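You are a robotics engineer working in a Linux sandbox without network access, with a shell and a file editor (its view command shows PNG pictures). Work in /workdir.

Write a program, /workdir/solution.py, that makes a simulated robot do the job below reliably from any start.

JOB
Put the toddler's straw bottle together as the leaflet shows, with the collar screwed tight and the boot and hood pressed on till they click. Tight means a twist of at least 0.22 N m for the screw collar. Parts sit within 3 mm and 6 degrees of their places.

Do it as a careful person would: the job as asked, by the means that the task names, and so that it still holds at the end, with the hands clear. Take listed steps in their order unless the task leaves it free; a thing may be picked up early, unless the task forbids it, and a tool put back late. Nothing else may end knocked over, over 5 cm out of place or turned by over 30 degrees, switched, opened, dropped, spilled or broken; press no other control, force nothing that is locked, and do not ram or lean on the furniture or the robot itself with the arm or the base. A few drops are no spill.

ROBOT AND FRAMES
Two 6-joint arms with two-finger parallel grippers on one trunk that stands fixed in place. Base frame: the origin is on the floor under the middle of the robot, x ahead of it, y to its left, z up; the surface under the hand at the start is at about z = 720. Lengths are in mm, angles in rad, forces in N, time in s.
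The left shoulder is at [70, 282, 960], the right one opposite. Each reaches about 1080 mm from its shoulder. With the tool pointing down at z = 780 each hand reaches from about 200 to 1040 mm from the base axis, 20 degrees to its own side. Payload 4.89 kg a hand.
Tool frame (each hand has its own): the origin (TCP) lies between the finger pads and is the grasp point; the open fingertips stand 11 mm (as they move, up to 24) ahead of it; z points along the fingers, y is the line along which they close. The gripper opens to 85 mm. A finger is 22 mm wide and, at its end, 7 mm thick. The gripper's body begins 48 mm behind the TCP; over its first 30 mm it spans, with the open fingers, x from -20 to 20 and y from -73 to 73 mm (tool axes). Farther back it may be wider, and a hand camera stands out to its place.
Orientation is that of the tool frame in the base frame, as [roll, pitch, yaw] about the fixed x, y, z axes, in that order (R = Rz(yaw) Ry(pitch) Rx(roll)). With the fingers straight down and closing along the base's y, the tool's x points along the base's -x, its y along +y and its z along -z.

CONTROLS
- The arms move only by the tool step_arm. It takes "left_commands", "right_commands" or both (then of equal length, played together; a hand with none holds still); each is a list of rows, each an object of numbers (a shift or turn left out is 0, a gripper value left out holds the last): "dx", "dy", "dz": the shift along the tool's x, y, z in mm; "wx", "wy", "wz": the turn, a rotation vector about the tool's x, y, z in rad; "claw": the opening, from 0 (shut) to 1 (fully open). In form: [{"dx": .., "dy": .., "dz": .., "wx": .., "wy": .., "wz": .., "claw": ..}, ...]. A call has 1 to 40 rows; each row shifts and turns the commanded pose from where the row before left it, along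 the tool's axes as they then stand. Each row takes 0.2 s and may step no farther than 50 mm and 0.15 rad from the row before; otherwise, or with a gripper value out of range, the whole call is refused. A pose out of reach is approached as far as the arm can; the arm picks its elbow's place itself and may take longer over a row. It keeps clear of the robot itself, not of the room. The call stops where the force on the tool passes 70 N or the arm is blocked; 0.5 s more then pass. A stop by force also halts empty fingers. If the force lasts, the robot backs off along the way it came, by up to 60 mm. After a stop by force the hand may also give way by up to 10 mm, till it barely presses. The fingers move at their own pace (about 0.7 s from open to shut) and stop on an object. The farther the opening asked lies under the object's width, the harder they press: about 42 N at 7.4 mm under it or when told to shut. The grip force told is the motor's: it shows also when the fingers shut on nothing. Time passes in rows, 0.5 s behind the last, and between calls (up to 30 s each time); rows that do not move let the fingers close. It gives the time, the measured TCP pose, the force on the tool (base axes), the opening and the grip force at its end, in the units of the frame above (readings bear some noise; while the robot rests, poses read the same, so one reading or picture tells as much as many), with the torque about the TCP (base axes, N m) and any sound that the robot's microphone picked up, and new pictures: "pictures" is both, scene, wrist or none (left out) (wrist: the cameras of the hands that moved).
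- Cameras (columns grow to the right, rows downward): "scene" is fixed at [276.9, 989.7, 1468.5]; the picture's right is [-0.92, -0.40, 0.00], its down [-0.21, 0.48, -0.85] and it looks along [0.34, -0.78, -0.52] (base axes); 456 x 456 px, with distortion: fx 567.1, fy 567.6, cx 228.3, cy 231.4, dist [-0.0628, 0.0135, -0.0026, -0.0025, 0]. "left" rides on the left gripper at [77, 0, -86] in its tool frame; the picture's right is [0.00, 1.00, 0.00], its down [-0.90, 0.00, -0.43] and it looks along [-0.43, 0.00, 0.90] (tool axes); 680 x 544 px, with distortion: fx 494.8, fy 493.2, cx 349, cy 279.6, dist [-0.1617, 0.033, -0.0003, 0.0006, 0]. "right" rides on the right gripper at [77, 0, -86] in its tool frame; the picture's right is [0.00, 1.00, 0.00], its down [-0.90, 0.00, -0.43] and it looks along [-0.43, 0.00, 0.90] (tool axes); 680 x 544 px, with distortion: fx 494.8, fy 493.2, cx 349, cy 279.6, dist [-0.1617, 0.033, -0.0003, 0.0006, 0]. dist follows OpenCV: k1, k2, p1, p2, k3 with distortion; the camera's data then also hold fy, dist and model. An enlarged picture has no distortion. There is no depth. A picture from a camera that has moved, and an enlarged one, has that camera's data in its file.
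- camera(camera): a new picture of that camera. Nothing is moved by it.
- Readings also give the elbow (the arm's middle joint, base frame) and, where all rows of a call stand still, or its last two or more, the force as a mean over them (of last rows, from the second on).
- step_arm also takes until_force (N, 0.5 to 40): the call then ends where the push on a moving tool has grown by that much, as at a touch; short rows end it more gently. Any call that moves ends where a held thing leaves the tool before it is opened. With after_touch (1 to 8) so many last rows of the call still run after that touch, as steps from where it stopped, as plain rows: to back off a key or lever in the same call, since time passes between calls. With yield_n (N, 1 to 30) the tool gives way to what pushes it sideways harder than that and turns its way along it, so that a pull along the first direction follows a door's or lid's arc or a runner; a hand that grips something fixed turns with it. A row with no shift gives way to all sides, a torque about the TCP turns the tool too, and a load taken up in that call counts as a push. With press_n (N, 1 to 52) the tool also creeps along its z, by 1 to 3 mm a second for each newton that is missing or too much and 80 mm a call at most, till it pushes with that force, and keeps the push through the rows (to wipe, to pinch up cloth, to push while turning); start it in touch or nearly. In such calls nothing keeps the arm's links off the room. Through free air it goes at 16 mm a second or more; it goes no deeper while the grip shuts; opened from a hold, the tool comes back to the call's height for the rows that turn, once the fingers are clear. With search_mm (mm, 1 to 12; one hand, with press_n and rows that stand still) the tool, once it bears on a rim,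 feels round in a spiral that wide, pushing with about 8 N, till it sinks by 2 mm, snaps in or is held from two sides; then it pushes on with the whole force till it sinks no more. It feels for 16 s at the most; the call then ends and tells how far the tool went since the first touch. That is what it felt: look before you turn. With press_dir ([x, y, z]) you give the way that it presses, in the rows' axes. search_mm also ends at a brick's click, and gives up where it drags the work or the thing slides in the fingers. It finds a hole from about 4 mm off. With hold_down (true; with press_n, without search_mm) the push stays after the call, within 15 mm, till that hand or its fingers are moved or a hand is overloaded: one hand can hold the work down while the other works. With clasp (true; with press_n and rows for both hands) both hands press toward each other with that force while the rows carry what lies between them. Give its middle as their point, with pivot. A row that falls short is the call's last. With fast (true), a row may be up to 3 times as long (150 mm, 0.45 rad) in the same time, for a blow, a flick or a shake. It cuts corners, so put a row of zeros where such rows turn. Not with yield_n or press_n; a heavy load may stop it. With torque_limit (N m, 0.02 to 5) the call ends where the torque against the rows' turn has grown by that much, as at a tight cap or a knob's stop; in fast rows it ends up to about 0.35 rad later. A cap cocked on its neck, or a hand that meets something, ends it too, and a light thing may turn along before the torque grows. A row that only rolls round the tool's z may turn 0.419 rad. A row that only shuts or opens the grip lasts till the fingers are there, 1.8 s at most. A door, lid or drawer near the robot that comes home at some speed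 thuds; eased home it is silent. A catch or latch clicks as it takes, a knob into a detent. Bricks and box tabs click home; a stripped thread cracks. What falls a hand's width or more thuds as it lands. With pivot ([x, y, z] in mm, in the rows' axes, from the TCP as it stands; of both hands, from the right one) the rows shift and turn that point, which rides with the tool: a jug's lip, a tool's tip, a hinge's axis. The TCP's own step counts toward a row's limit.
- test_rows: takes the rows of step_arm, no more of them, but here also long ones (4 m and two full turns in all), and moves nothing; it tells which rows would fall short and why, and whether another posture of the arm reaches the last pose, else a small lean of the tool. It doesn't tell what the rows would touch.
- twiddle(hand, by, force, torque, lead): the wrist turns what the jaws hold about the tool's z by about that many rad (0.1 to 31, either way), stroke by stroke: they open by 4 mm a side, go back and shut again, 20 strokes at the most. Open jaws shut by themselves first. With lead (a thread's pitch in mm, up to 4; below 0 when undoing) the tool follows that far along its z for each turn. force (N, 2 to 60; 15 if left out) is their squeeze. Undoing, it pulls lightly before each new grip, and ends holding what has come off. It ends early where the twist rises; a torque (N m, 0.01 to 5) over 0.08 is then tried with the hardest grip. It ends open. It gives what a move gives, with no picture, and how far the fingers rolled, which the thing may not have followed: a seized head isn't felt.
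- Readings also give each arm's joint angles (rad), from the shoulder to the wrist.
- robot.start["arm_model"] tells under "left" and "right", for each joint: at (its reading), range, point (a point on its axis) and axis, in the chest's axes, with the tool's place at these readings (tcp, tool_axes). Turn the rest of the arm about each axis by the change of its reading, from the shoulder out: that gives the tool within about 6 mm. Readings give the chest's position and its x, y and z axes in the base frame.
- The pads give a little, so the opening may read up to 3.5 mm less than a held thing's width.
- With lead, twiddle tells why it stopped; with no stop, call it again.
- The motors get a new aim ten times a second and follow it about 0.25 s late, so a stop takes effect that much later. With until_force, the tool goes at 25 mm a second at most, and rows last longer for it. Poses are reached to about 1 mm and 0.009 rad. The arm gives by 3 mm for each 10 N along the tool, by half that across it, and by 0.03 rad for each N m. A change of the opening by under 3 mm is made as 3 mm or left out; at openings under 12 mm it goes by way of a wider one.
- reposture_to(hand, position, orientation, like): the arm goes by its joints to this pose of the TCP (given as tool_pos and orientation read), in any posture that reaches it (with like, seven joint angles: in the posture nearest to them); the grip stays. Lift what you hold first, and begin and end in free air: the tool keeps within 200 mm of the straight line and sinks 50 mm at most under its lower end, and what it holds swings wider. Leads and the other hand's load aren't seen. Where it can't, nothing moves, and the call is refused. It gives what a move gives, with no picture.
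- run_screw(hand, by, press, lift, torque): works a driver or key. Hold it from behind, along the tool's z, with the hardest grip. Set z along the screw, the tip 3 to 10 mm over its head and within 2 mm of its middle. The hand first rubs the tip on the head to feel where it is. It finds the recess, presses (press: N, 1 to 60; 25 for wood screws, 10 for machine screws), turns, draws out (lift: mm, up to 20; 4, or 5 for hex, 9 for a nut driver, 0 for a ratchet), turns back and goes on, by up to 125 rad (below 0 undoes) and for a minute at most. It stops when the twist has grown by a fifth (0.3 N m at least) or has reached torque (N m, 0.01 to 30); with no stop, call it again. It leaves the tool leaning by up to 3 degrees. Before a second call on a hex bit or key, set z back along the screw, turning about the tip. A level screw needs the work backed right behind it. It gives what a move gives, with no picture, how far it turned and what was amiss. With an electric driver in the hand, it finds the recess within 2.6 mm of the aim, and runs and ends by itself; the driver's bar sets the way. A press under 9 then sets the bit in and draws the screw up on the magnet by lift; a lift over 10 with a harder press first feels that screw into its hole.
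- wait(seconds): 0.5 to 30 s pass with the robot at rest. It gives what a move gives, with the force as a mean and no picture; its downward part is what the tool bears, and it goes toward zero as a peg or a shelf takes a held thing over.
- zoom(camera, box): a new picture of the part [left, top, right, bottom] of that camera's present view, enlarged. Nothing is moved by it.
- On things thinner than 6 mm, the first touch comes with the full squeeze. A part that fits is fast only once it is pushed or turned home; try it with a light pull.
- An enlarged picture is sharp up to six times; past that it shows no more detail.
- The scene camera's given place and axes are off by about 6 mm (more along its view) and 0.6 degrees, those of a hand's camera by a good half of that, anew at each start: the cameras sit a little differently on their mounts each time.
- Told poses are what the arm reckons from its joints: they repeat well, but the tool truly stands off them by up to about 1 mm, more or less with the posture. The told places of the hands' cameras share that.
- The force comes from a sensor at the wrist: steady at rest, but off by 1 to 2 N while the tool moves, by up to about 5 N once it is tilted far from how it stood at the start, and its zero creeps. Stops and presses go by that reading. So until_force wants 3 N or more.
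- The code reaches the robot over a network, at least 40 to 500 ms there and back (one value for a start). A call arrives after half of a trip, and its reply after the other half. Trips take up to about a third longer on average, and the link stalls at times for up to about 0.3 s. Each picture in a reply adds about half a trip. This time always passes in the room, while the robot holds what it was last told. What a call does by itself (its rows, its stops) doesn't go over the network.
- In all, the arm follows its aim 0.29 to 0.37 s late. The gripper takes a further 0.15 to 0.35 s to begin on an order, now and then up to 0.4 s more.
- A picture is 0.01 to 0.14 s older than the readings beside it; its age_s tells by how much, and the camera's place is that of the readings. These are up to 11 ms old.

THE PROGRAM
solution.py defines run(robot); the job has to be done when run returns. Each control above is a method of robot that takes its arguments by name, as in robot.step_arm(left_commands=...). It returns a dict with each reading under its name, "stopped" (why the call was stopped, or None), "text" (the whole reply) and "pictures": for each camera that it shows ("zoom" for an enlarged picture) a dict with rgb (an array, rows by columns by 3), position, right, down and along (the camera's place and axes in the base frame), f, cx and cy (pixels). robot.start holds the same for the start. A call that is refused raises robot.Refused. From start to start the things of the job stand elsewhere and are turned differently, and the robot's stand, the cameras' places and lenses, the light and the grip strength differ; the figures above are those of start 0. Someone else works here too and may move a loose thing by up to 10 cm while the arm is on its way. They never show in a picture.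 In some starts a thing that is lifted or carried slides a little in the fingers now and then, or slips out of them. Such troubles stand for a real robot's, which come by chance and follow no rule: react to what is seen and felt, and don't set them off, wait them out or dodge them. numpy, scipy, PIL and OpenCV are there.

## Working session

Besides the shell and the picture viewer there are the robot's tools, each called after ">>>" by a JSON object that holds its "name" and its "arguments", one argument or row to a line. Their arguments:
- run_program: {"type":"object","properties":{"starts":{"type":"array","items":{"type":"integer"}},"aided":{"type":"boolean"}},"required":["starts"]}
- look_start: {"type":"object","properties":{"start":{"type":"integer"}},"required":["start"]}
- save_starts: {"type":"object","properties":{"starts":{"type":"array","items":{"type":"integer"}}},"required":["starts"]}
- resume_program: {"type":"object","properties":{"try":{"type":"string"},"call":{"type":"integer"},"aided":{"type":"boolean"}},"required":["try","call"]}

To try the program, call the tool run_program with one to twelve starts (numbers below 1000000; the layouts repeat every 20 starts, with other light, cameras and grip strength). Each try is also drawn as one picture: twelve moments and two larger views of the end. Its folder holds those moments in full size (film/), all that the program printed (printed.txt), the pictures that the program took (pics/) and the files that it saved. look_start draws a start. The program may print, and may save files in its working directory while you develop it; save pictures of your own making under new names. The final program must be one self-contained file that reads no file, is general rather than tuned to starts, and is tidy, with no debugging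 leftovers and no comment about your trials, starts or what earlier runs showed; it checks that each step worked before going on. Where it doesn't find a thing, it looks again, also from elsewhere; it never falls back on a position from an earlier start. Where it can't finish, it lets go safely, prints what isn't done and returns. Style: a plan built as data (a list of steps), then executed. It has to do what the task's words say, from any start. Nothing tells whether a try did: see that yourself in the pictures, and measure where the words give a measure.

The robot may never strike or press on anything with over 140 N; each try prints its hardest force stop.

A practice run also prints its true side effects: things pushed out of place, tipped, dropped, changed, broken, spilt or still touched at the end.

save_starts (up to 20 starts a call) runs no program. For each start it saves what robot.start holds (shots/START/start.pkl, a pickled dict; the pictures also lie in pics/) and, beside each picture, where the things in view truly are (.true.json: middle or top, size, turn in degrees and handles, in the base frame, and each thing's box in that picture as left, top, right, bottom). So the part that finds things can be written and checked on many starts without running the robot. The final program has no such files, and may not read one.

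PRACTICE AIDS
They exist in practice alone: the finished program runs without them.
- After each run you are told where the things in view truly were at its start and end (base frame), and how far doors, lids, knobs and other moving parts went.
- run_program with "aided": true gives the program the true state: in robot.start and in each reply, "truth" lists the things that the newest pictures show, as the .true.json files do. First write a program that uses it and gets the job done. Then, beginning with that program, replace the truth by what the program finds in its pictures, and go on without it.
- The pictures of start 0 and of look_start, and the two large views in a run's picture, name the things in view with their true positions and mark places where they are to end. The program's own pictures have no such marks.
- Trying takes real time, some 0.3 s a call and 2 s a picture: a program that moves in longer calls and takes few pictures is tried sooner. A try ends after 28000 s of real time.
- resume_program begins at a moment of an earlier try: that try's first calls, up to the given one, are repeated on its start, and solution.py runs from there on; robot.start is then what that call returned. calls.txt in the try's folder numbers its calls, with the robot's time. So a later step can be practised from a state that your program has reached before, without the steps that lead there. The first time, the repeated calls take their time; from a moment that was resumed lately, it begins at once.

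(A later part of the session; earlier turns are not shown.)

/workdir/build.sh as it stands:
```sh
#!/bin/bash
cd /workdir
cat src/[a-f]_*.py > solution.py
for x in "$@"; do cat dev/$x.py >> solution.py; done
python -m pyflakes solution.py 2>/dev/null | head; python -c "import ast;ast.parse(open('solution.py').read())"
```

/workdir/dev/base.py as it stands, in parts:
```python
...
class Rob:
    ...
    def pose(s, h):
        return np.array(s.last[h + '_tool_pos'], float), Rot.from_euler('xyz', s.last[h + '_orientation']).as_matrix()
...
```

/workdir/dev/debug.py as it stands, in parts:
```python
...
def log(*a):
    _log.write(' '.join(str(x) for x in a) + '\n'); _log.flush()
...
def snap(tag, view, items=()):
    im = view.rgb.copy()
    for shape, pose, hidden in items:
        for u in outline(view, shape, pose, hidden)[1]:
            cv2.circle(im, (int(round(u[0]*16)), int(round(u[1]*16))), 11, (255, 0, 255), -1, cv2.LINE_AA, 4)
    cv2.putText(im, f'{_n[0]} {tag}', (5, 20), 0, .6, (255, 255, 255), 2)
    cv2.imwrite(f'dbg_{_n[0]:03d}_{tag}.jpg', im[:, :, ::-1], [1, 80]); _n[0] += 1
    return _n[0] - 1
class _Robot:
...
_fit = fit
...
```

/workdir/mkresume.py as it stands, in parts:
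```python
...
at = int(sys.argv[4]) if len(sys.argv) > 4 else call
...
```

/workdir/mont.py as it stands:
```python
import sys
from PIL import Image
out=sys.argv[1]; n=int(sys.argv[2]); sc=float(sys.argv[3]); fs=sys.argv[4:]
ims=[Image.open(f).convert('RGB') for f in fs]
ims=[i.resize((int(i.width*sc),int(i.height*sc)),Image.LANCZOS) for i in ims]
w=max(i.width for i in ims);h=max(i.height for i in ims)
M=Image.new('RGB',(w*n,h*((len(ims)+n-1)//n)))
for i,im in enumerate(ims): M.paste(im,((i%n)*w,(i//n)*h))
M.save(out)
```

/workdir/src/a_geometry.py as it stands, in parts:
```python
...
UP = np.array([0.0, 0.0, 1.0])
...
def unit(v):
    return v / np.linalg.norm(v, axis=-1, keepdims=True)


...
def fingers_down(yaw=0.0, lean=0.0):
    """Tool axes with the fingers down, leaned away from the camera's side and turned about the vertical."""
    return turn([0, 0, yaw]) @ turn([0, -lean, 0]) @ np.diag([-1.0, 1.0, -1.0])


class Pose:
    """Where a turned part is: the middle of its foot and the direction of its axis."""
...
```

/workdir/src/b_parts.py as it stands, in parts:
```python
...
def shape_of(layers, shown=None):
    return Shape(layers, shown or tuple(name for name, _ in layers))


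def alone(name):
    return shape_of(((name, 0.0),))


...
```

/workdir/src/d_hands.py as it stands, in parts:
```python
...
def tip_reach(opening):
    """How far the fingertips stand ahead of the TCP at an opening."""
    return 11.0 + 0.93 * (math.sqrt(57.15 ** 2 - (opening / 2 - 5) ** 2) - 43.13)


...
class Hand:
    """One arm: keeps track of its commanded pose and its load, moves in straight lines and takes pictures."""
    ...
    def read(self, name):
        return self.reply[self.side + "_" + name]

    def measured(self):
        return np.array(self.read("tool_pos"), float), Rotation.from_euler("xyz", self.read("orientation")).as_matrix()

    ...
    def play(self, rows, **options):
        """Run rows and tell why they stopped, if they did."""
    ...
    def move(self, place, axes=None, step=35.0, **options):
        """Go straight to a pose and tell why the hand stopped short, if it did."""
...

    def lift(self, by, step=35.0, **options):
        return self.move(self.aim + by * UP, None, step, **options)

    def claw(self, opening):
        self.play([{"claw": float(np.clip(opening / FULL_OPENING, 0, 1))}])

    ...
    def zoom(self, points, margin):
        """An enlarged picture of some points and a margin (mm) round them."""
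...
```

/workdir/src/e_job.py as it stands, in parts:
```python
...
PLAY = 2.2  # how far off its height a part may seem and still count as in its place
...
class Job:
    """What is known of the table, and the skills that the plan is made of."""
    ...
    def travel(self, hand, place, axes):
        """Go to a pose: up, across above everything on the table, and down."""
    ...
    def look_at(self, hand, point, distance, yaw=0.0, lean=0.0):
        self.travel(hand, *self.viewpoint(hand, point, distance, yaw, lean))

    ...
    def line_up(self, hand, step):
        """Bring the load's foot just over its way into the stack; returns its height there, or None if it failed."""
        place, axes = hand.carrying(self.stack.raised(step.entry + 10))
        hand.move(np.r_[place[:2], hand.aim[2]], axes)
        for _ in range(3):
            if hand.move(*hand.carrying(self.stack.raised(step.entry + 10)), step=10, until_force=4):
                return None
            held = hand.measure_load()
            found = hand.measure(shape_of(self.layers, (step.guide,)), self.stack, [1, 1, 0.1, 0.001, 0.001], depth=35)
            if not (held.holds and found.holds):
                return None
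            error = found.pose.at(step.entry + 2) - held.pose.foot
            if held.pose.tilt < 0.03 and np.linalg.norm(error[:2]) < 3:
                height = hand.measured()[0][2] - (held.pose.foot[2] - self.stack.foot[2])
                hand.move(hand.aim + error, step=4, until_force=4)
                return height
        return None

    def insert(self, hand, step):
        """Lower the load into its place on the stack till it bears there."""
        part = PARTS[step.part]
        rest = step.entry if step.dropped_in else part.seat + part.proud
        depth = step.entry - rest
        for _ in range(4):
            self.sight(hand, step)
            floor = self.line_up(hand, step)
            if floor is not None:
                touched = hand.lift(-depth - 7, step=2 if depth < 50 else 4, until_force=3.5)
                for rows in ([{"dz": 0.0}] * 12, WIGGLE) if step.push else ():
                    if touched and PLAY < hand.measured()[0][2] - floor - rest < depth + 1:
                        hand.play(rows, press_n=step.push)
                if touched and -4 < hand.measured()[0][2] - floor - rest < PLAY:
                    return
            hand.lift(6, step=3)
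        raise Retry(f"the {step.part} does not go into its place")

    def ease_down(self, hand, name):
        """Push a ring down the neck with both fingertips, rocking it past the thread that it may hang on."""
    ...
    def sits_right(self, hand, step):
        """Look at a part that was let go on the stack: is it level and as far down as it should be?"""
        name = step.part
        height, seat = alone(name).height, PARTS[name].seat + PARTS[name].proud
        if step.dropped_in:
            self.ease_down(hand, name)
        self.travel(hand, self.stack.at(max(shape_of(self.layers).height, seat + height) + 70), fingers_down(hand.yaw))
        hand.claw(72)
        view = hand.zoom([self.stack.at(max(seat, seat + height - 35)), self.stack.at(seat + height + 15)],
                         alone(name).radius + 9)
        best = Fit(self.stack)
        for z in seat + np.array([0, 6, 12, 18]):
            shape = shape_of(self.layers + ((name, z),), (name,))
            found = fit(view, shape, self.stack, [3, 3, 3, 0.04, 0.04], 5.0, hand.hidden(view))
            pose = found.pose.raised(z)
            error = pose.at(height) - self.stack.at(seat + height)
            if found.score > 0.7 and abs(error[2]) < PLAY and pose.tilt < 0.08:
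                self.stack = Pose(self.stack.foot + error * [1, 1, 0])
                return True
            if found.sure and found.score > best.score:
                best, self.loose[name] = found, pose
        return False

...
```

```bash
cd /workdir; cat dev/r5.py dev/r6.py; for r in 007 008; do cut -c1-260 runs/${r}_start0/printed.txt | head -30; done; ls runs/007_start0 runs/008_start0 runs/008_start0/pics
```

```text
def run(robot):
    L = Hand(robot, 'left')
    T = {n: rough(robot, n) for n in NAMES}
    L.move(np.r_[L.aim[:2], 1000])
    boot = calib(L, 'boot', T['boot'])
    L.move((520, 150, 800), fingers_down())
    for w in (85, 70, 55, 40, 25, 12, 0):
        L.claw(w); L.move((520, 150, 720 + tip_reach(w) + 6)); L.shift([0, 0, -12], step=.6, until_force=3); print('TIP', w, L.opening, L.measured()[0][2] - 720, tip_reach(L.opening), L.force); L.shift([0, 0, 25])
    hand, name, pose = L, 'ring', T['ring']
    hand.move(np.r_[hand.aim[:2], 900]); hand.claw(70)
    hand.move(np.r_[pose.foot[:2], 900], fingers_down(math.pi / 2 + .09)); hand.move(pose.at(80))
    pose, v = see(hand, name, pose, [10, 10, 1.5, .003, .003], 8)
    hand.claw(62)
    hand.move(pose.at(-2 + tip_reach(50)), step=8, until_force=6)
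    for w in (49, 46, 43, 35, 55, 47.5):
        hand.claw(w)
        see(hand, name, pose, [1, 1, 1, .003, .003], 0, tag=f'w{w}')
        hand.shift([0, 0, 5]); see(hand, name, Pose(pose.at(5)), [1, 1, 1, .003, .003], 0, tag=f'up{w}'); hand.shift([0, 0, -5]); print(hand.opening, hand.read('gripper_force'))
    hand.claw(62); hand.shift([0, 0, 50])
ML = np.array([0.38, -1.24, -1.608, 0.00094, -0.00214, -0.00121, -0.335, 0.497, -1.132])
def run(robot):
    L = Hand(robot, 'left'); L.mount = ML
    T = {n: rough(robot, n) for n in NAMES}
    L.move(np.r_[L.aim[:2], 1000])
    hand, name, pose = L, 'ring', T['ring']
    hand.move(np.r_[pose.foot[:2], 950], fingers_down(math.pi / 2 + .09))
    for w, tip in ((47.5, -3), (45, -3), (40, -3), (30, -3), (49, -5), (0, 0.5)):
        hand.claw(70); hand.move(pose.at(80))
        pose, v = see(hand, name, Pose(np.r_[pose.foot[:2], 732]), [10, 10, .1, .003, .003], 8)
        if w:
            hand.claw(60); hand.move(pose.at(tip + tip_reach(50)), step=8, until_force=6)
        else:
            hand.claw(18); hand.move(pose.at(tip + 24) + hand.axes[:, 1] * 21.7, step=8, until_force=6)
        hand.claw(w)
        see(hand, name, pose, [1, 1, .1, .003, .003], 0, tag=f'w{w}')
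        hand.shift([0, 0, 4]); see(hand, name, Pose(pose.at(4)), [1, 1, .1, .003, .003], 0, tag=f'up{w}'); print('AFTER', hand.opening, hand.read('gripper_force')); hand.shift([0, 0, -3])
        hand.claw(60 if w else 18); hand.shift([0, 0, 20])
    hand.shift([0, 0, 50])
calib left [ 0.38 -1.24 -1.61] [ 0.94 -2.14 -1.21] [-0.34  0.5  -1.13] [653.63  78.73 720.3 ] 6 0.798827802369881
MOUNT [0.3809075952366004, -1.2396448394505162, -1.6083317102444072, 0.0009442230291744442, -0.00214230836513658, -0.0012133678769652998, -0.3352547775581911, 0.4966044229340862, -1.1316888378446492]
  t25.5 l {} 1.0 p[520.1 150.8 800.5] F[-0.2 -0.3 -0.4] M[0.04, -0.05, 0.0] w85.3 g0.0  
  t30.9 l {'until_force': 3}  p[520.  150.5 730.7] F[-0.4 -0.6  0.9] M[0.07, -0.06, 0.0] w85.3 g0.1 stopped in row 15 (left hand): the force on the tool changed by as much as was asked; the  
TIP 85 85.3 10.700000000000045 10.87477418463768 [-0.4 -0.6  0.9]
  t33.6 l {} 0.8235294117647058 p[520.1 150.5 755.8] F[-0.4 -0.9 -0.2] M[0.13, -0.07, -0.02] w70.5 g0.1  
  t38.3 l {'until_force': 3}  p[520.2 150.  736.2] F[-0.5 -0.7  0.8] M[0.09, -0.08, 0.01] w70.5 g0.0 stopped in row 13 (left hand): the force on the tool changed by as much as was asked; the  
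TIP 70 70.5 16.200000000000045 15.982689278299855 [-0.5 -0.7  0.8]
  t41.2 l {} 0.6470588235294118 p[520.2 150.1 761.3] F[-0.4 -0.4  0.6] M[0.05, -0.06, -0.03] w55.1 g0.1  
  t45.6 l {'until_force': 3}  p[520.6 150.1 739.7] F[-0.3 -0.4  1.1] M[0.06, -0.04, 0.0] w55.1 g0.0 stopped in row 12 (left hand): the force on the tool changed by as much as was asked; the  
TIP 55 55.1 19.700000000000045 19.726232778245688 [-0.3 -0.4  1.1]
  t48.5 l {} 0.47058823529411764 p[520.  150.  764.8] F[ 0.  -0.5 -0.8] M[0.07, -0.01, -0.03] w40.3 g0.0  
  t53.5 l {'until_force': 3}  p[519.3 149.4 742.4] F[-0.3 -0.6  1.3] M[0.08, -0.05, 0.02] w40.3 g0.0 stopped in row 14 (left hand): the force on the tool changed by as much as was asked; the  
TIP 40 40.3 22.399999999999977 22.137078886976603 [-0.3 -0.6  1.3]
  t56.4 l {} 0.29411764705882354 p[519.3 149.9 767.5] F[-0.3 -0.1 -0.4] M[0.01, -0.04, -0.02] w25.2 g0.0  
  t61.3 l {'until_force': 3}  p[520.1 150.3 743.8] F[-0.2 -1.4  1.3] M[0.2, -0.04, -0.01] w25.2 g0.1 stopped in row 14 (left hand): the force on the tool changed by as much as was asked; the  
TIP 25 25.2 23.799999999999955 23.566540391974243 [-0.2 -1.4  1.3]
  t64.2 l {} 0.1411764705882353 p[519.8 150.4 768.9] F[-0.4 -0.5 -0.4] M[0.09, -0.05, -0.03] w12.5 g0.1  
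  t68.8 l {'until_force': 3}  p[520.1 150.2 744. ] F[-0.1 -0.6  0.9] M[0.09, -0.02, 0.02] w12.5 g0.1 stopped in row 12 (left hand): the force on the tool changed by as much as was asked; the  
TIP 12 12.5 24.0 24.025885224550418 [-0.1 -0.6  0.9]
  t71.8 l {} 0.0 p[519.9 150.4 769.3] F[ 0.1 -0.5  0.1] M[0.08, 0.0, -0.03] w0.0 g30.0  
  t76.8 l {'until_force': 3}  p[520.1 150.3 743.8] F[-0.3 -0.7  0.8] M[0.09, -0.07, 0.01] w0.0 g30.1 stopped in row 14 (left hand): the force on the tool changed by as much as was asked; the  
TIP 0 0.0 23.799999999999955 23.83479718352946 [-0.3 -0.7  0.8]
  t82.0 l {} 0.8235294117647058 p[519.7 150.2 899.9] F[ 0.2 -0.7  0.4] M[0.09, 0.02, -0.02] w70.5 g0.1  
see ring [708.57 211.75 732.69] d [ 0.57 -0.25  0.69] axis [-0.04  0.05] sup 0.94
  t89.4 l {} 0.7294117647058823 p[707.7 211.8 812.5] F[-0.9 -1.1  0.9] M[0.15, -0.11, 0.0] w62.4 g0.1  
  t92.8 l {'until_force': 6}  p[708.2 211.9 751.3] F[-0.7 -0.5  1. ] M[0.07, -0.09, 0.0] w62.4 g0.1  
  t95.4 l {} 0.5764705882352941 p[708.2 211.9 751.6] F[-0.8 -0.7  1. ] M[0.1, -0.1, 0.0] w49.7 g0.6  
w49 ring [708.13 212.97 730.79] d [-0.43  1.22 -1.9 ] axis [ 0.06 -1.48] sup 0.74
up49 ring [708.3  211.52 736.91] d [-0.27 -0.23 -0.77] axis [-0.08  0.49] sup 0.48
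  t6.4 l {} 0.8235294117647058 p[707.7 212.3 949.5] F[-0.9  0.2  0.2] M[-0.01, -0.1, 0.01] w70.5 g0.0  
see ring [708.26 211.91 732.06] d [ 0.26 -0.09  0.06] axis [ 0.15 -0.82] sup 0.92
  t10.5 l {} 0.7058823529411765 p[708.2 212.  811.4] F[-0.4 -0.6  0.9] M[0.08, -0.08, 0.02] w60.3 g0.1  
  t14.1 l {'until_force': 6}  p[708.4 212.  749.4] F[ 0.  -0.6  0.5] M[0.09, 0.0, 0.01] w60.3 g0.0  
  t15.7 l {} 0.5588235294117647 p[708.3 212.  749.5] F[ 0.  -0.7  0.8] M[0.09, -0.01, 0.01] w47.6 g0.7  
w47.5 ring [707.81 212.35 732.03] d [-0.45  0.44 -0.02] axis [0.07 0.03] sup 0.53
up47.5 ring [707.44 212.46 736.07] d [-0.81  0.56  0.02] axis [ 0.12 -1.06] sup 0.43
AFTER 47.6 0.1
  t21.2 l {} 0.7058823529411765 p[708.3 211.8 750.5] F[-0.4 -0.5  0.5] M[0.07, -0.07, 0.0] w60.3 g0.0  
  t24.1 l {} 0.8235294117647058 p[707.8 211.8 770.2] F[-0.3 -0.5 -0.4] M[0.09, -0.04, -0.02] w70.5 g0.0  
see ring [708.18 212.07 732.05] d [-0.08  0.16  0.05] axis [ 0.14 -0.86] sup 0.92
  t27.9 l {} 0.7058823529411765 p[707.8 212.1 811.7] F[-0.3 -0.3  0.2] M[0.05, -0.05, -0.03] w60.3 g0.0  
  t31.4 l {'until_force': 6}  p[708.1 211.8 749.2] F[-0.1 -0.7  0.7] M[0.1, -0.02, 0.01] w60.3 g0.1  
  t33.1 l {} 0.5294117647058824 p[708.1 211.8 749.2] F[-0.3 -0.7  0.7] M[0.11, -0.05, 0.01] w45.5 g1.0  
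w45 ring [707.8  212.22 732.04] d [-0.37  0.16 -0.02] axis [ 0.04 -0.51] sup 0.39
up45 ring [708.11 212.19 736.04] d [-0.07  0.13 -0.01] axis [-0.07  0.45] sup 0.42
AFTER 45.5 1.2
  t38.4 l {} 0.7058823529411765 p[707.8 212.  750.1] F[-0.6  0.   0.3] M[-0.01, -0.08, -0.01] w60.3 g0.0  
  t41.3 l {} 0.8235294117647058 p[707.8 211.9 770.3] F[-0.6 -0.6  0.2] M[0.09, -0.09, -0.03] w70.5 g0.1  
see ring [708.26 212.1  732.06] d [0.08 0.04 0.06] axis [ 0.11 -1.02] sup 0.93
  t45.0 l {} 0.7058823529411765 p[708.1 211.9 811.4] F[-0.4  0.1 -0.3] M[-0.01, -0.07, -0.03] w60.3 g0.1  
  t48.6 l {'until_force': 6}  p[708.2 211.9 749.5] F[-0.3 -0.9  0.7] M[0.12, -0.04, 0.0] w60.3 g0.0  
  t51.4 l {} 0.47058823529411764 p[708.2 211.9 749.7] F[-0.1 -0.5  0.9] M[0.07, -0.01, 0.0] w41.1 g0.6  
w40 ring [708.32 211.74 732.06] d [ 0.06 -0.36 -0.  ] axis [ 0.17 -1.17] sup 0.37
up40 ring [708.09 212.27 736.05] d [-0.17  0.17 -0.01] axis [-0.04  0.49] sup 0.33
AFTER 42.1 1.1
  t56.7 l {} 0.7058823529411765 p[708.1 211.8 750.3] F[-0.2 -0.2  0.4] M[0.03, -0.03, -0.01] w60.3 g0.0  
  t59.6 l {} 0.8235294117647058 p[707.6 212.  770. ] F[ 0.   0.  -0.2] M[0.0, 0.0, -0.02] w70.5 g0.0  
see ring [708.26 212.   732.06] d [ 0.   -0.1   0.06] axis [ 0.13 -0.95] sup 0.93
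  t63.3 l {} 0.7058823529411765 p[707.8 211.8 811.9] F[-0.3 -0.5  0.3] M[0.09, -0.04, -0.02] w60.3 g0.0  
runs/007_start0:
calls.txt
dbg_000_see_ring.jpg
dbg_001_w49_ring.jpg
dbg_002_up49_ring.jpg
dbg_003_w46_ring.jpg
dbg_004_up46_ring.jpg
dbg_005_w43_ring.jpg
dbg_006_up43_ring.jpg
dbg_007_w35_ring.jpg
dbg_008_up35_ring.jpg
dbg_009_w55_ring.jpg
dbg_010_up55_ring.jpg
dbg_011_w47.5_ring.jpg
dbg_012_up47.5_ring.jpg
film
film.png
pics
printed.txt
solution.py

runs/008_start0:
calls.txt
dbg_000_see_ring.jpg
dbg_001_w47.5_ring.jpg
dbg_002_up47.5_ring.jpg
dbg_003_see_ring.jpg
dbg_004_w45_ring.jpg
dbg_005_up45_ring.jpg
dbg_006_see_ring.jpg
dbg_007_w40_ring.jpg
dbg_008_up40_ring.jpg
dbg_009_see_ring.jpg
dbg_010_w30_ring.jpg
dbg_011_up30_ring.jpg
dbg_012_see_ring.jpg
dbg_013_w49_ring.jpg
dbg_014_up49_ring.jpg
dbg_015_see_ring.jpg
dbg_016_w0_ring.jpg
dbg_017_up0_ring.jpg
film
film.png
pics
printed.txt
solution.py

runs/008_start0/pics:
000_left.json
000_left.png
000_right.json
000_right.png
000_scene.json
000_scene.png
006_zoom.json
006_zoom.png
011_zoom.json
011_zoom.png
013_zoom.json
013_zoom.png
021_zoom.json
021_zoom.png
026_zoom.json
026_zoom.png
028_zoom.json
028_zoom.png
036_zoom.json
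036_zoom.png
041_zoom.json
041_zoom.png
043_zoom.json
043_zoom.png
051_zoom.json
051_zoom.png
056_zoom.json
056_zoom.png
058_zoom.json
058_zoom.png
066_zoom.json
066_zoom.png
071_zoom.json
071_zoom.png
073_zoom.json
073_zoom.png
081_zoom.json
081_zoom.png
086_zoom.json
086_zoom.png
088_zoom.json
088_zoom.png
```

```bash
cd /workdir; cut -c1-200 runs/008_start0/printed.txt | tail -n +30 | head -40; python mont.py /tmp/m.png 3 0.66 runs/007_start0/dbg_002* runs/007_start0/dbg_004* runs/008_start0/dbg_002* runs/008_start0/dbg_008* runs/008_start0/dbg_014* runs/008_start0/dbg_017*; grep -A12 "see ring" runs/009_start0/printed.txt | cut -c1-220 | head -50
```

```text
  t63.3 l {} 0.7058823529411765 p[707.8 211.8 811.9] F[-0.3 -0.5  0.3] M[0.09, -0.04, -0.02] w60.3 g0.0  
  t66.9 l {'until_force': 6}  p[708.2 211.9 749.3] F[-0.5 -0.5  1. ] M[0.08, -0.07, 0.0] w60.3 g0.1  
  t68.9 l {} 0.35294117647058826 p[708.2 211.9 749.5] F[-0.2 -0.9  0.8] M[0.14, -0.03, -0.01] w30.7 g0.1  
w30 ring [708.1  211.85 732.06] d [-0.16 -0.15  0.  ] axis [ 0.13 -1.07] sup 0.37
up30 ring [708.04 212.4  736.06] d [-0.22  0.41 -0.  ] axis [-0.1  0.4] sup 0.25
AFTER 31.7 1.5
  t74.9 l {} 0.7058823529411765 p[708.  212.  750.6] F[-0.8 -0.4  0.5] M[0.05, -0.1, -0.01] w60.3 g0.2  
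  t77.9 l {} 0.8235294117647058 p[707.8 212.  770.1] F[-0.4 -0.7  0.1] M[0.1, -0.05, -0.03] w70.5 g0.1  
see ring [708.09 212.09 732.06] d [-0.17  0.09  0.06] axis [ 0.1 -0.9] sup 0.94
  t81.5 l {} 0.7058823529411765 p[708.  211.9 811.8] F[-0.5 -0.3 -0.1] M[0.05, -0.06, -0.02] w60.3 g0.1  
  t85.2 l {'until_force': 6}  p[708.2 211.7 748. ] F[-0.2 -0.6  0.6] M[0.09, -0.02, 0.0] w60.3 g0.1  
  t86.8 l {} 0.5764705882352941 p[708.2 211.7 747.9] F[-0.4 -0.8  0.9] M[0.12, -0.06, 0.0] w49.9 g0.8  
w49 ring [707.71 212.23 732.03] d [-0.37  0.14 -0.03] axis [-0.01  0.25] sup 0.62
up49 ring [707.6  212.4  736.02] d [-0.49  0.31 -0.03] axis [-0.25  0.98] sup 0.67
AFTER 49.9 0.4
  t92.1 l {} 0.7058823529411765 p[708.  211.8 748.5] F[-0.5 -0.2  0.8] M[0.03, -0.08, 0.0] w59.5 g0.1  
  t95.0 l {} 0.8235294117647058 p[707.7 212.1 768.3] F[-0.3 -0.6 -0.1] M[0.09, -0.03, -0.04] w70.7 g0.2  
see ring [708.01 212.15 732.07] d [-0.08  0.06  0.07] axis [ 0.23 -1.37] sup 0.92
  t99.2 l {} 0.21176470588235294 p[708.1 211.9 812.4] F[-0.3 -1.  -0.2] M[0.15, -0.03, -0.02] w17.7 g0.0  
  t102.6 l {'until_force': 6}  p[686.2 210.1 757.5] F[-0.6 -0.2  0.9] M[0.03, -0.07, 0.01] w17.7 g0.0  
  t104.3 l {} 0.0 p[686.5 210.1 757.1] F[-0.5 -0.2  1. ] M[0.03, -0.06, -0.01] w6.5 g41.2  
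w0 ring [708.96 212.51 732.1 ] d [0.94 0.37 0.03] axis [-0.02 -1.1 ] sup 0.75
up0 ring [709.   212.38 736.1 ] d [0.99 0.24 0.03] axis [-0.21  0.24] sup 0.77
AFTER 6.5 40.7
  t109.5 l {} 0.21176470588235294 p[686.8 210.  758.1] F[-0.8 -1.   0.3] M[0.15, -0.11, -0.01] w17.9 g0.1  
see ring [708.57 211.82 732.8 ] d [ 0.57 -0.18  0.8 ] axis [0.06 0.07] sup 0.93
  t113.2 l {} 0.18823529411764706 p[708.5 212.5 812.9] F[-0.4 -0.5  0.4] M[0.08, -0.05, 0.01] w16.4 g0.1  
  t116.7 l {'until_force': 6}  p[687.3 210.5 759.2] F[ 0.  -0.6  0.4] M[0.09, 0.0, 0.0] w16.4 g0.0  
  t118.3 l {} 0.0 p[687.2 210.5 759.2] F[ 0.1 -0.6  0.7] M[0.08, 0.02, 0.0] w0.0 g31.5  
expected [  0.54 -21.3   26.4 ]
held ring [705.77 210.54 758.76] d [-2.8  -1.28 -4.03] axis [16.53 -6.73] sup 0.19
   held [  2.19 -18.86  29.74] [  2.68 -15.69] tool-aim [-0.49  0.43 -0.69]
target bottle [654.45  77.97 726.18] d [-0.02 -0.38  0.52] axis [-0.86  1.24] sup 0.82
held ring [650.88  78.01 862.93] d [-3.45 -0.13 -3.25] axis [17.54 -5.93] sup 0.43
   held [  3.87 -15.5   33.08] [ -3.83 -33.26] tool-aim [0.12 0.32 0.18]
near bottle [654.33  78.41 726.18] d [-0.12  0.44  0.  ] axis [-0.8   1.44] sup 0.92
err [ 3.44  0.13 -4.85] axis [17.42 -5.87]
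held ring [652.48  77.39 857.45] d [-1.66 -0.12 -0.48] axis [8.24 2.13] sup 0.48
--
see ring [654.28  79.65 838.27] d [-0.08  1.55  1.09] axis [-3.44 15.88] sup 0.51
calib right [-1.81 -1.64  2.32] [ 5.42 -1.31  3.63] [ 2.03 -0.23  0.32] [739.8  -84.53 725.55] 6 1.1051689671874916
MOUNT [-1.8081954537176628, -1.6425352692870414, 2.320260700923641, 0.005418791624261988, -0.001308182047640506, 0.003629628720571399, 2.0302884147646787, -0.23156759249479228, 0.3169279070340849]
BOTTLE [654.45  77.97 726.18]
```

View /tmp/m.png

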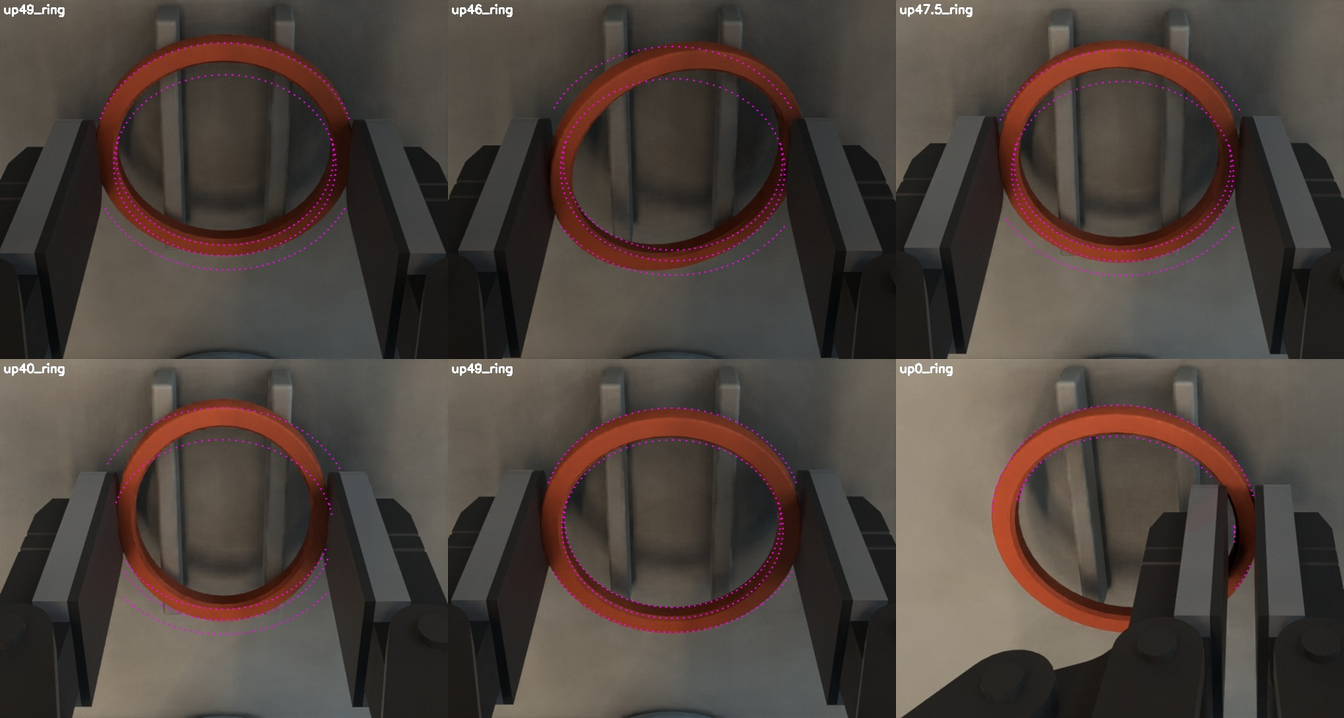

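```bash
cd /workdir; python mkresume.py 027_start58 135 8 167 9; cat > dev/x2.py <<'EOF'

def run(robot):
    robot = _Robot(robot)
    job = Job(robot); hand = job.hands['left']
    hand.lift(60)
    p = job.stack.at(126)
    for yaw, lean in ((0, .75), (-.9, .75), (.9, .75), (1.57, .6), (-1.57, .6), (0, -.45)):
        try:
            job.look_at(hand, p, 170, yaw, lean)
            v = hand.zoom(p, 34); snap(f'side{yaw}', v)
            shape = alone('ring'); best = None
            for a in np.arange(0, 6.28, .785):
                for t in (0.1, .2):
                    f = _fit(v, shape_of(job.layers + (('ring', 127),), ('ring',)), Pose(job.stack.at(127) - 127 * unit(np.array([t*math.cos(a), t*math.sin(a), 1])), [t*math.cos(a), t*math.sin(a), 1]), [3, 3, 3, .1, .1], 3.0)
                    if best is None or f.support > best.support: best = f
            log('ring', yaw, best.pose.at(127) - job.stack.foot, best.pose.axis, best.support)
        except Retry as e:
            log('retry', e)
EOF
./build.sh debug resume x2
```

```text
(('boot', 0.0), ('bottle', 5), ('handles', 109.0)) 8
```

>>> {"name": "resume_program", "arguments": {
  "try": "027_start58",
  "call": 167
}}

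```text
start 58: the program ran to its end; ended at 289 s after 26 calls; force stops 0; side effects: none; picture: runs/032_start58/film.png
truly, at the start (base frame, mm): bottle boot middle [649.0, 68.0, 733.0], turned -148.0 degrees; handle ring middle [813.0, 237.0, 760.0], turned -88.0 degrees; neck ring middle [689.0, 197.0, 734.0], turned 2.0 degrees; straw disc middle [654.0, -94.0, 736.0], turned 0.0 degrees; valve straw middle [815.0, -182.0, 795.0], turned 0.0 degrees; drinking spout middle [655.0, -184.0, 745.0], turned 0.0 degrees; toddler bottle middle [686.0, 292.0, 789.0], turned -88.0 degrees; screw collar middle [734.0, -93.0, 740.0], turned 0.0 degrees; spout hood middle [816.0, -97.0, 745.0], turned 0.0 degrees; lid parts tray middle [735.0, -138.0, 742.0], turned -90.0 degrees; straw bottle tray middle [748.0, 245.0, 756.0], turned -88.0 degrees
truly, at the end (base frame, mm): bottle boot middle [649.0, 68.0, 733.0], turned -148.0 degrees; handle ring middle [649.0, 68.0, 803.0], turned -90.0 degrees; neck ring middle [650.0, 68.0, 849.0], turned 2.0 degrees; straw disc middle [654.0, -94.0, 736.0], turned 0.0 degrees; valve straw middle [815.0, -182.0, 795.0], turned 0.0 degrees; drinking spout middle [655.0, -184.0, 745.0], turned 0.0 degrees; toddler bottle middle [649.0, 68.0, 790.0], turned -88.0 degrees; screw collar middle [734.0, -93.0, 740.0], turned 0.0 degrees; spout hood middle [816.0, -97.0, 745.0], turned 0.0 degrees; straw bottle tray middle [748.0, 245.0, 756.0], turned -88.0 degrees; lid parts tray middle [735.0, -138.0, 742.0], turned -90.0 degrees; straw bottle leaflet middle [1004.0, 50.0, 853.0], turned -89.0 degrees
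```

```bash
cd /workdir; grep -v "^  c" runs/032_start58/log.txt; python mont.py /tmp/m.png 3 0.8 runs/032_start58/dbg_*
```

```text
ring 0 [  0.22  -1.02 123.64] [0.13 0.01 0.99] 0.5517241379310345
ring -0.9 [  0.28  -0.16 123.44] [ 0.12 -0.04  0.99] 0.5205479452054794
ring 0.9 [  3.05  -1.22 128.85] [ 0.2  -0.02  0.98] 0.48951048951048953
ring 1.57 [ -0.46  -0.2  123.37] [ 0.01 -0.19  0.98] 0.5228426395939086
ring -1.57 [  0.8    0.34 130.13] [ 0.24 -0.02  0.97] 0.5641025641025641
ring 0 [ -0.81  -0.14 127.94] [ 0.3  -0.07  0.95] 0.9432989690721649
```

View /tmp/m.png

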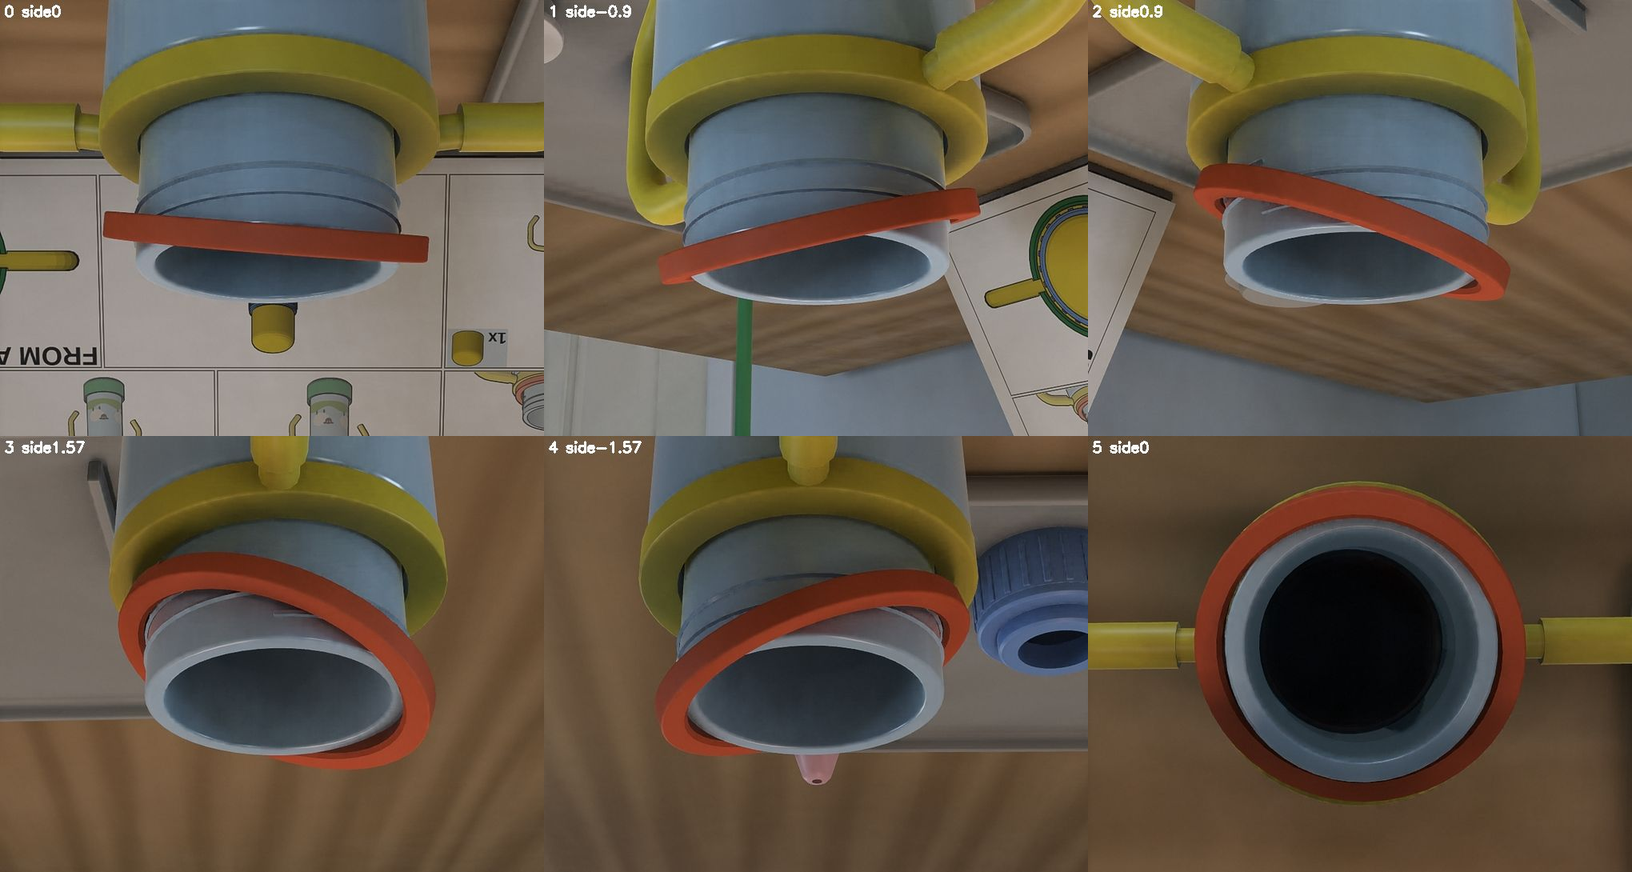

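```bash
cd /workdir; cat > dev/x2.py <<'EOF'

def run(robot):
    robot = _Robot(robot)
    job = Job(robot); hand = job.hands['left']
    def look(tag):
        v = hand.zoom(job.stack.at(126), 40); snap(tag, v)
    for yaw in (0.0, 1.57, 0.8, -0.8):
        hand.claw(62)
        job.travel(hand, job.stack.at(160 + tip_reach(50)), fingers_down(yaw))
        hand.move(job.stack.at(119 + tip_reach(50)), step=8, until_force=4)
        look(f'before{yaw}')
        hand.claw(49); look('pinch')
        hand.claw(62); look('open')
        hand.lift(40)
EOF
./build.sh debug resume x2
```

```text
(no output)
```

>>> {"name": "resume_program", "arguments": {
  "try": "027_start58",
  "call": 167
}}

```text
start 58: the program ran to its end; ended at 305 s after 46 calls; force stops 0; side effects: none; picture: runs/033_start58/film.png
truly, at the start (base frame, mm): bottle boot middle [649.0, 68.0, 733.0], turned -148.0 degrees; handle ring middle [813.0, 237.0, 760.0], turned -88.0 degrees; neck ring middle [689.0, 197.0, 734.0], turned 2.0 degrees; straw disc middle [654.0, -94.0, 736.0], turned 0.0 degrees; valve straw middle [815.0, -182.0, 795.0], turned 0.0 degrees; drinking spout middle [655.0, -184.0, 745.0], turned 0.0 degrees; toddler bottle middle [686.0, 292.0, 789.0], turned -88.0 degrees; screw collar middle [734.0, -93.0, 740.0], turned 0.0 degrees; spout hood middle [816.0, -97.0, 745.0], turned 0.0 degrees; lid parts tray middle [735.0, -138.0, 742.0], turned -90.0 degrees; straw bottle tray middle [748.0, 245.0, 756.0], turned -88.0 degrees
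truly, at the end (base frame, mm): bottle boot middle [649.0, 68.0, 733.0], turned -148.0 degrees; handle ring middle [649.0, 68.0, 803.0], turned -90.0 degrees; neck ring middle [650.0, 68.0, 850.0], turned 3.0 degrees; straw disc middle [654.0, -94.0, 736.0], turned 0.0 degrees; valve straw middle [815.0, -182.0, 795.0], turned 0.0 degrees; drinking spout middle [655.0, -184.0, 745.0], turned 0.0 degrees; toddler bottle middle [649.0, 68.0, 790.0], turned -88.0 degrees; screw collar middle [734.0, -93.0, 740.0], turned 0.0 degrees; spout hood middle [816.0, -97.0, 745.0], turned 0.0 degrees; straw bottle tray middle [748.0, 245.0, 756.0], turned -88.0 degrees; lid parts tray middle [735.0, -138.0, 742.0], turned -90.0 degrees; straw bottle leaflet middle [1004.0, 50.0, 853.0], turned -89.0 degrees
```

```bash
cd /workdir; r=$(ls -d runs/* | tail -1); cut -c1-150 $r/log.txt | head -60; python mont.py /tmp/m.png 6 0.42 $r/dbg_*
```

```text
  c170 t248.6 l n1  p[650.1, 67.7, 925.0] o[-3.14  0.    1.57] F[0.5, 0.8, -0.4] Mz0.0 w62.3  
  c171 t249.7 l n1  p[650.0, 67.8, 930.2] o[3.14 0.   1.57] F[0.6, 0.9, -0.4] Mz0.0 w62.3  
  c172 t253.0 l n12  p[650.0, 67.8, 930.1] o[3.14 0.   3.14] F[-0.2, 0.6, -0.6] Mz-0.01 w62.3  
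  c173 t254.1 l n1  p[649.3, 68.5, 901.2] o[3.14 0.   3.14] F[0.2, 1.1, -0.8] Mz0.01 w62.3  
  c174 t256.6 l n6 {'until_force': 4} p[650.3, 67.9, 860.2] o[3.14 0.   3.14] F[0.1, 1.3, 0.2] Mz0.01 w62.3  
  c176 t258.6 l n1  p[650.3, 67.8, 860.3] o[3.14 0.   3.14] F[-0.1, 1.0, -0.1] Mz0.0 w50.8  
  c178 t260.6 l n1  p[650.3, 67.8, 860.3] o[3.14 0.   3.14] F[-0.1, 1.4, -0.1] Mz0.0 w62.3  
  c180 t262.3 l n2  p[649.5, 68.1, 900.2] o[3.14 0.   3.14] F[0.2, 1.4, -0.7] Mz-0.01 w62.3  
  c181 t263.4 l n1  p[649.4, 67.9, 900.0] o[3.14 0.   3.14] F[0.1, 1.4, -0.4] Mz0.0 w62.3  
  c182 t264.7 l n1  p[649.6, 67.9, 930.9] o[3.14 0.   3.14] F[-0.5, 1.4, -1.1] Mz0.01 w62.3  
  c183 t268.0 l n12  p[649.9, 67.9, 930.8] o[ 3.14  0.   -1.58] F[-0.2, 1.2, -0.7] Mz0.0 w62.3  
  c184 t269.1 l n1  p[649.6, 68.0, 901.3] o[-3.14  0.   -1.57] F[-0.1, 1.0, -0.5] Mz0.02 w62.3  
  c185 t271.6 l n6 {'until_force': 4} p[649.7, 68.1, 860.5] o[ 3.14 -0.   -1.57] F[-0.6, 0.8, -0.8] Mz0.01 w62.3  
  c187 t273.5 l n1  p[649.7, 68.1, 860.5] o[ 3.14 -0.   -1.57] F[-0.6, 0.9, -0.8] Mz0.01 w49.3  
  c189 t275.4 l n1  p[649.7, 68.1, 860.5] o[ 3.14 -0.   -1.57] F[-0.5, 0.9, -0.7] Mz0.01 w62.3  
  c191 t277.2 l n2  p[649.9, 68.1, 900.3] o[ 3.14 -0.   -1.57] F[0.5, 1.4, 0.2] Mz0.0 w62.3  
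  c192 t278.2 l n1  p[649.8, 68.0, 900.1] o[ 3.14 -0.   -1.57] F[0.5, 1.4, 0.2] Mz0.0 w62.3  
  c193 t279.4 l n1  p[649.9, 68.2, 930.7] o[-3.14 -0.   -1.57] F[0.5, 1.1, -1.1] Mz0.0 w62.3  
  c194 t281.5 l n6  p[649.9, 68.2, 930.7] o[-3.14 -0.   -2.35] F[-0.5, 1.6, -0.9] Mz-0.01 w62.3  
  c195 t282.6 l n1  p[650.0, 68.1, 902.0] o[-3.14 -0.   -2.34] F[0.1, 0.9, 0.1] Mz0.01 w62.3  
  c196 t285.1 l n6 {'until_force': 4} p[649.1, 67.3, 859.0] o[-3.14 -0.   -2.34] F[-0.4, 1.4, -0.2] Mz0.02 w62.3  
  c198 t287.0 l n1  p[649.2, 67.3, 859.1] o[-3.14 -0.   -2.34] F[-0.1, 1.5, -0.3] Mz0.01 w49.3  
  c200 t288.9 l n1  p[649.2, 67.3, 859.1] o[-3.14 -0.   -2.34] F[-0.4, 1.4, -0.3] Mz0.02 w62.3  
  c202 t290.6 l n2  p[649.5, 67.3, 899.2] o[-3.14 -0.   -2.34] F[0.4, 0.9, -0.9] Mz0.0 w62.3  
  c203 t291.7 l n1  p[649.5, 67.3, 898.9] o[-3.14 -0.   -2.34] F[0.4, 0.9, -0.6] Mz0.0 w62.3  
  c204 t292.8 l n1  p[648.9, 67.8, 929.6] o[-3.14  0.   -2.34] F[0.5, 1.8, -0.9] Mz-0.01 w62.3  
  c205 t296.0 l n12  p[649.4, 67.4, 929.1] o[-3.14  0.    2.34] F[0.1, 1.0, -0.4] Mz0.0 w62.3  
  c206 t297.1 l n1  p[649.8, 67.0, 900.2] o[-3.14  0.    2.34] F[0.4, 0.6, 0.2] Mz0.01 w62.3  
  c207 t299.6 l n6 {'until_force': 4} p[649.7, 67.3, 859.1] o[-3.14  0.    2.34] F[0.9, 1.8, -0.3] Mz0.01 w62.3  
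  c209 t301.7 l n1  p[649.8, 67.4, 859.2] o[-3.14  0.    2.34] F[0.7, 1.7, -0.6] Mz0.01 w49.3  
  c211 t303.6 l n1  p[649.8, 67.3, 859.2] o[-3.14  0.    2.34] F[0.9, 1.5, -0.7] Mz0.01 w62.3  
  c213 t305.3 l n2  p[649.6, 67.4, 899.2] o[-3.14  0.    2.34] F[-0.3, 0.6, -0.5] Mz-0.01 w62.3  
```

View /tmp/m.png

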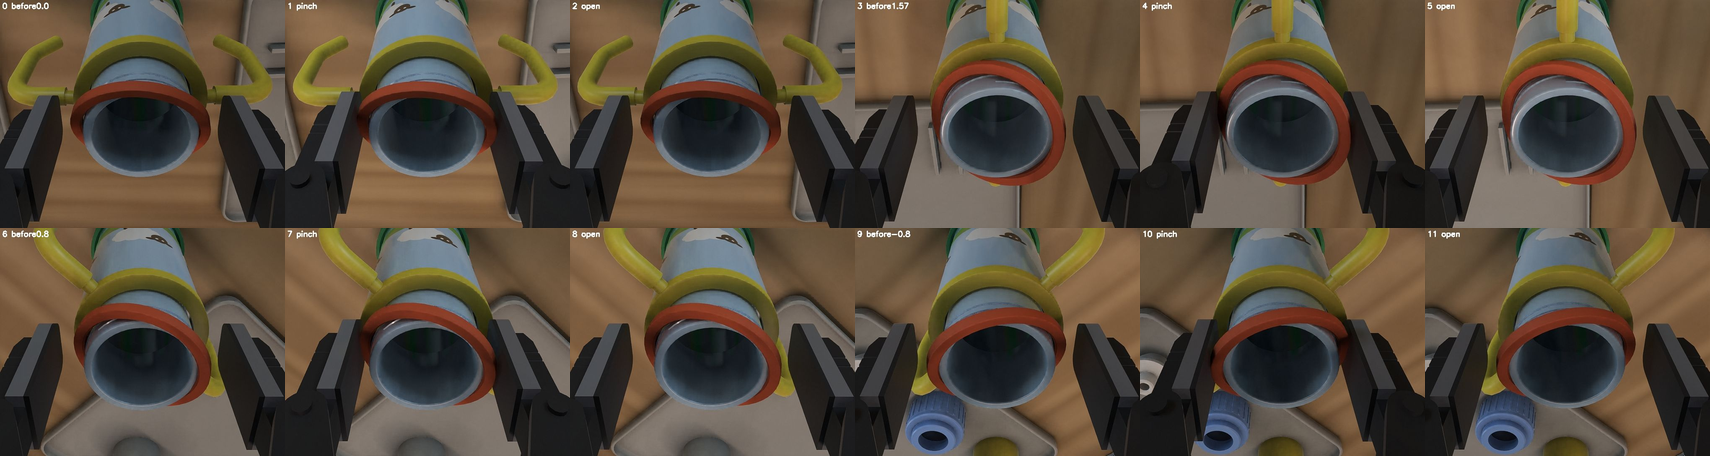

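```bash
cd /workdir; python - <<'EOF'
import re
p='src/d_hands.py'; s=open(p).read()
s=s.replace('''    def lift(self, by, step=35.0, **options):
''','''    def settle(self, place):
        """Nudge the tool till it reads a place more closely than one move gets it there."""
        for _ in range(6):
            error = place - self.measured()[0]
            if np.abs(error).max() < 0.25:
                return
            self.move(self.aim + 0.8 * error)

    def lift(self, by, step=35.0, **options):
''')
open(p,'w').write(s)
p='src/e_job.py'; s=open(p).read()
s=s.replace('''        """Bring the load's foot just over its way into the stack; returns its height there, or None if it failed."""
''','''        """Bring the load just over its way in. Returns where the tool would be with the load at the stack's foot."""
''')
s=s.replace('''                height = hand.measured()[0][2] - (held.pose.foot[2] - self.stack.foot[2])
                hand.move(hand.aim + error, step=4, until_force=4)
                return height
''','''                floor = hand.measured()[0] + error - (step.entry + 2) * UP
                hand.move(hand.aim + error, step=4, until_force=4)
                return floor
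''')
s=s.replace('''                    if touched and PLAY < hand.measured()[0][2] - floor - rest < depth + 1:
                        hand.play(rows, press_n=step.push)
                if touched and -4 < hand.measured()[0][2] - floor - rest < PLAY:
                    return
''','''                    if touched and PLAY < hand.measured()[0][2] - floor[2] - rest < depth + 1:
                        hand.play(rows, press_n=step.push)
                if touched and -4 < hand.measured()[0][2] - floor[2] - rest < PLAY:
                    if step.dropped_in:
                        hand.settle(np.r_[floor[:2], hand.measured()[0][2] + 1.3])
                    return
''')
s=s.replace('''        if step.dropped_in:
            self.ease_down(hand, name)
''','')
open(p,'w').write(s)
EOF
python mkresume.py 027_start58 135 8 135 9; cat > dev/x2.py <<'EOF'

import os
_settle = Hand.settle
def _s(self, place):
    a = int.from_bytes(os.urandom(2), 'big') / 65536 * 6.283; off = 0.9 * np.array([math.cos(a), math.sin(a), 0])
    _settle(self, place + off); log('OFF', off, 'got', self.measured()[0] - place)
Hand.settle = _s
ATTEMPTS = 1
Job.clear_away = lambda self: None
EOF
./build.sh debug resume x2
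```

```text
(('boot', 0.0), ('bottle', 5), ('handles', 109.0)) 8
```

>>> {"name": "resume_program", "arguments": {
  "try": "027_start58",
  "call": 135
}}

```text
start 58: the program ran to its end; ended at 246 s after 34 calls; force stops 0; side effects: none; picture: runs/034_start58/film.png
truly, at the start (base frame, mm): bottle boot middle [649.0, 68.0, 733.0], turned -148.0 degrees; handle ring middle [813.0, 237.0, 760.0], turned -88.0 degrees; neck ring middle [689.0, 197.0, 734.0], turned 2.0 degrees; straw disc middle [654.0, -94.0, 736.0], turned 0.0 degrees; valve straw middle [815.0, -182.0, 795.0], turned 0.0 degrees; drinking spout middle [655.0, -184.0, 745.0], turned 0.0 degrees; toddler bottle middle [686.0, 292.0, 789.0], turned -88.0 degrees; screw collar middle [734.0, -93.0, 740.0], turned 0.0 degrees; spout hood middle [816.0, -97.0, 745.0], turned 0.0 degrees; lid parts tray middle [735.0, -138.0, 742.0], turned -90.0 degrees; straw bottle tray middle [748.0, 245.0, 756.0], turned -88.0 degrees
truly, at the end (base frame, mm): bottle boot middle [650.0, 68.0, 733.0], turned -148.0 degrees; handle ring middle [650.0, 68.0, 803.0], turned -90.0 degrees; neck ring middle [650.0, 68.0, 837.0], turned -1.0 degrees; straw disc middle [654.0, -94.0, 736.0], turned 0.0 degrees; valve straw middle [815.0, -182.0, 795.0], turned 0.0 degrees; drinking spout middle [655.0, -184.0, 745.0], turned 0.0 degrees; toddler bottle middle [650.0, 68.0, 790.0], turned -88.0 degrees; screw collar middle [734.0, -93.0, 740.0], turned 0.0 degrees; spout hood middle [816.0, -97.0, 745.0], turned 0.0 degrees; straw bottle tray middle [748.0, 245.0, 756.0], turned -88.0 degrees; lid parts tray middle [735.0, -138.0, 742.0], turned -90.0 degrees; straw bottle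 leaflet middle [1004.0, 50.0, 853.0], turned -89.0 degrees
c169 The bottle is put together.
```

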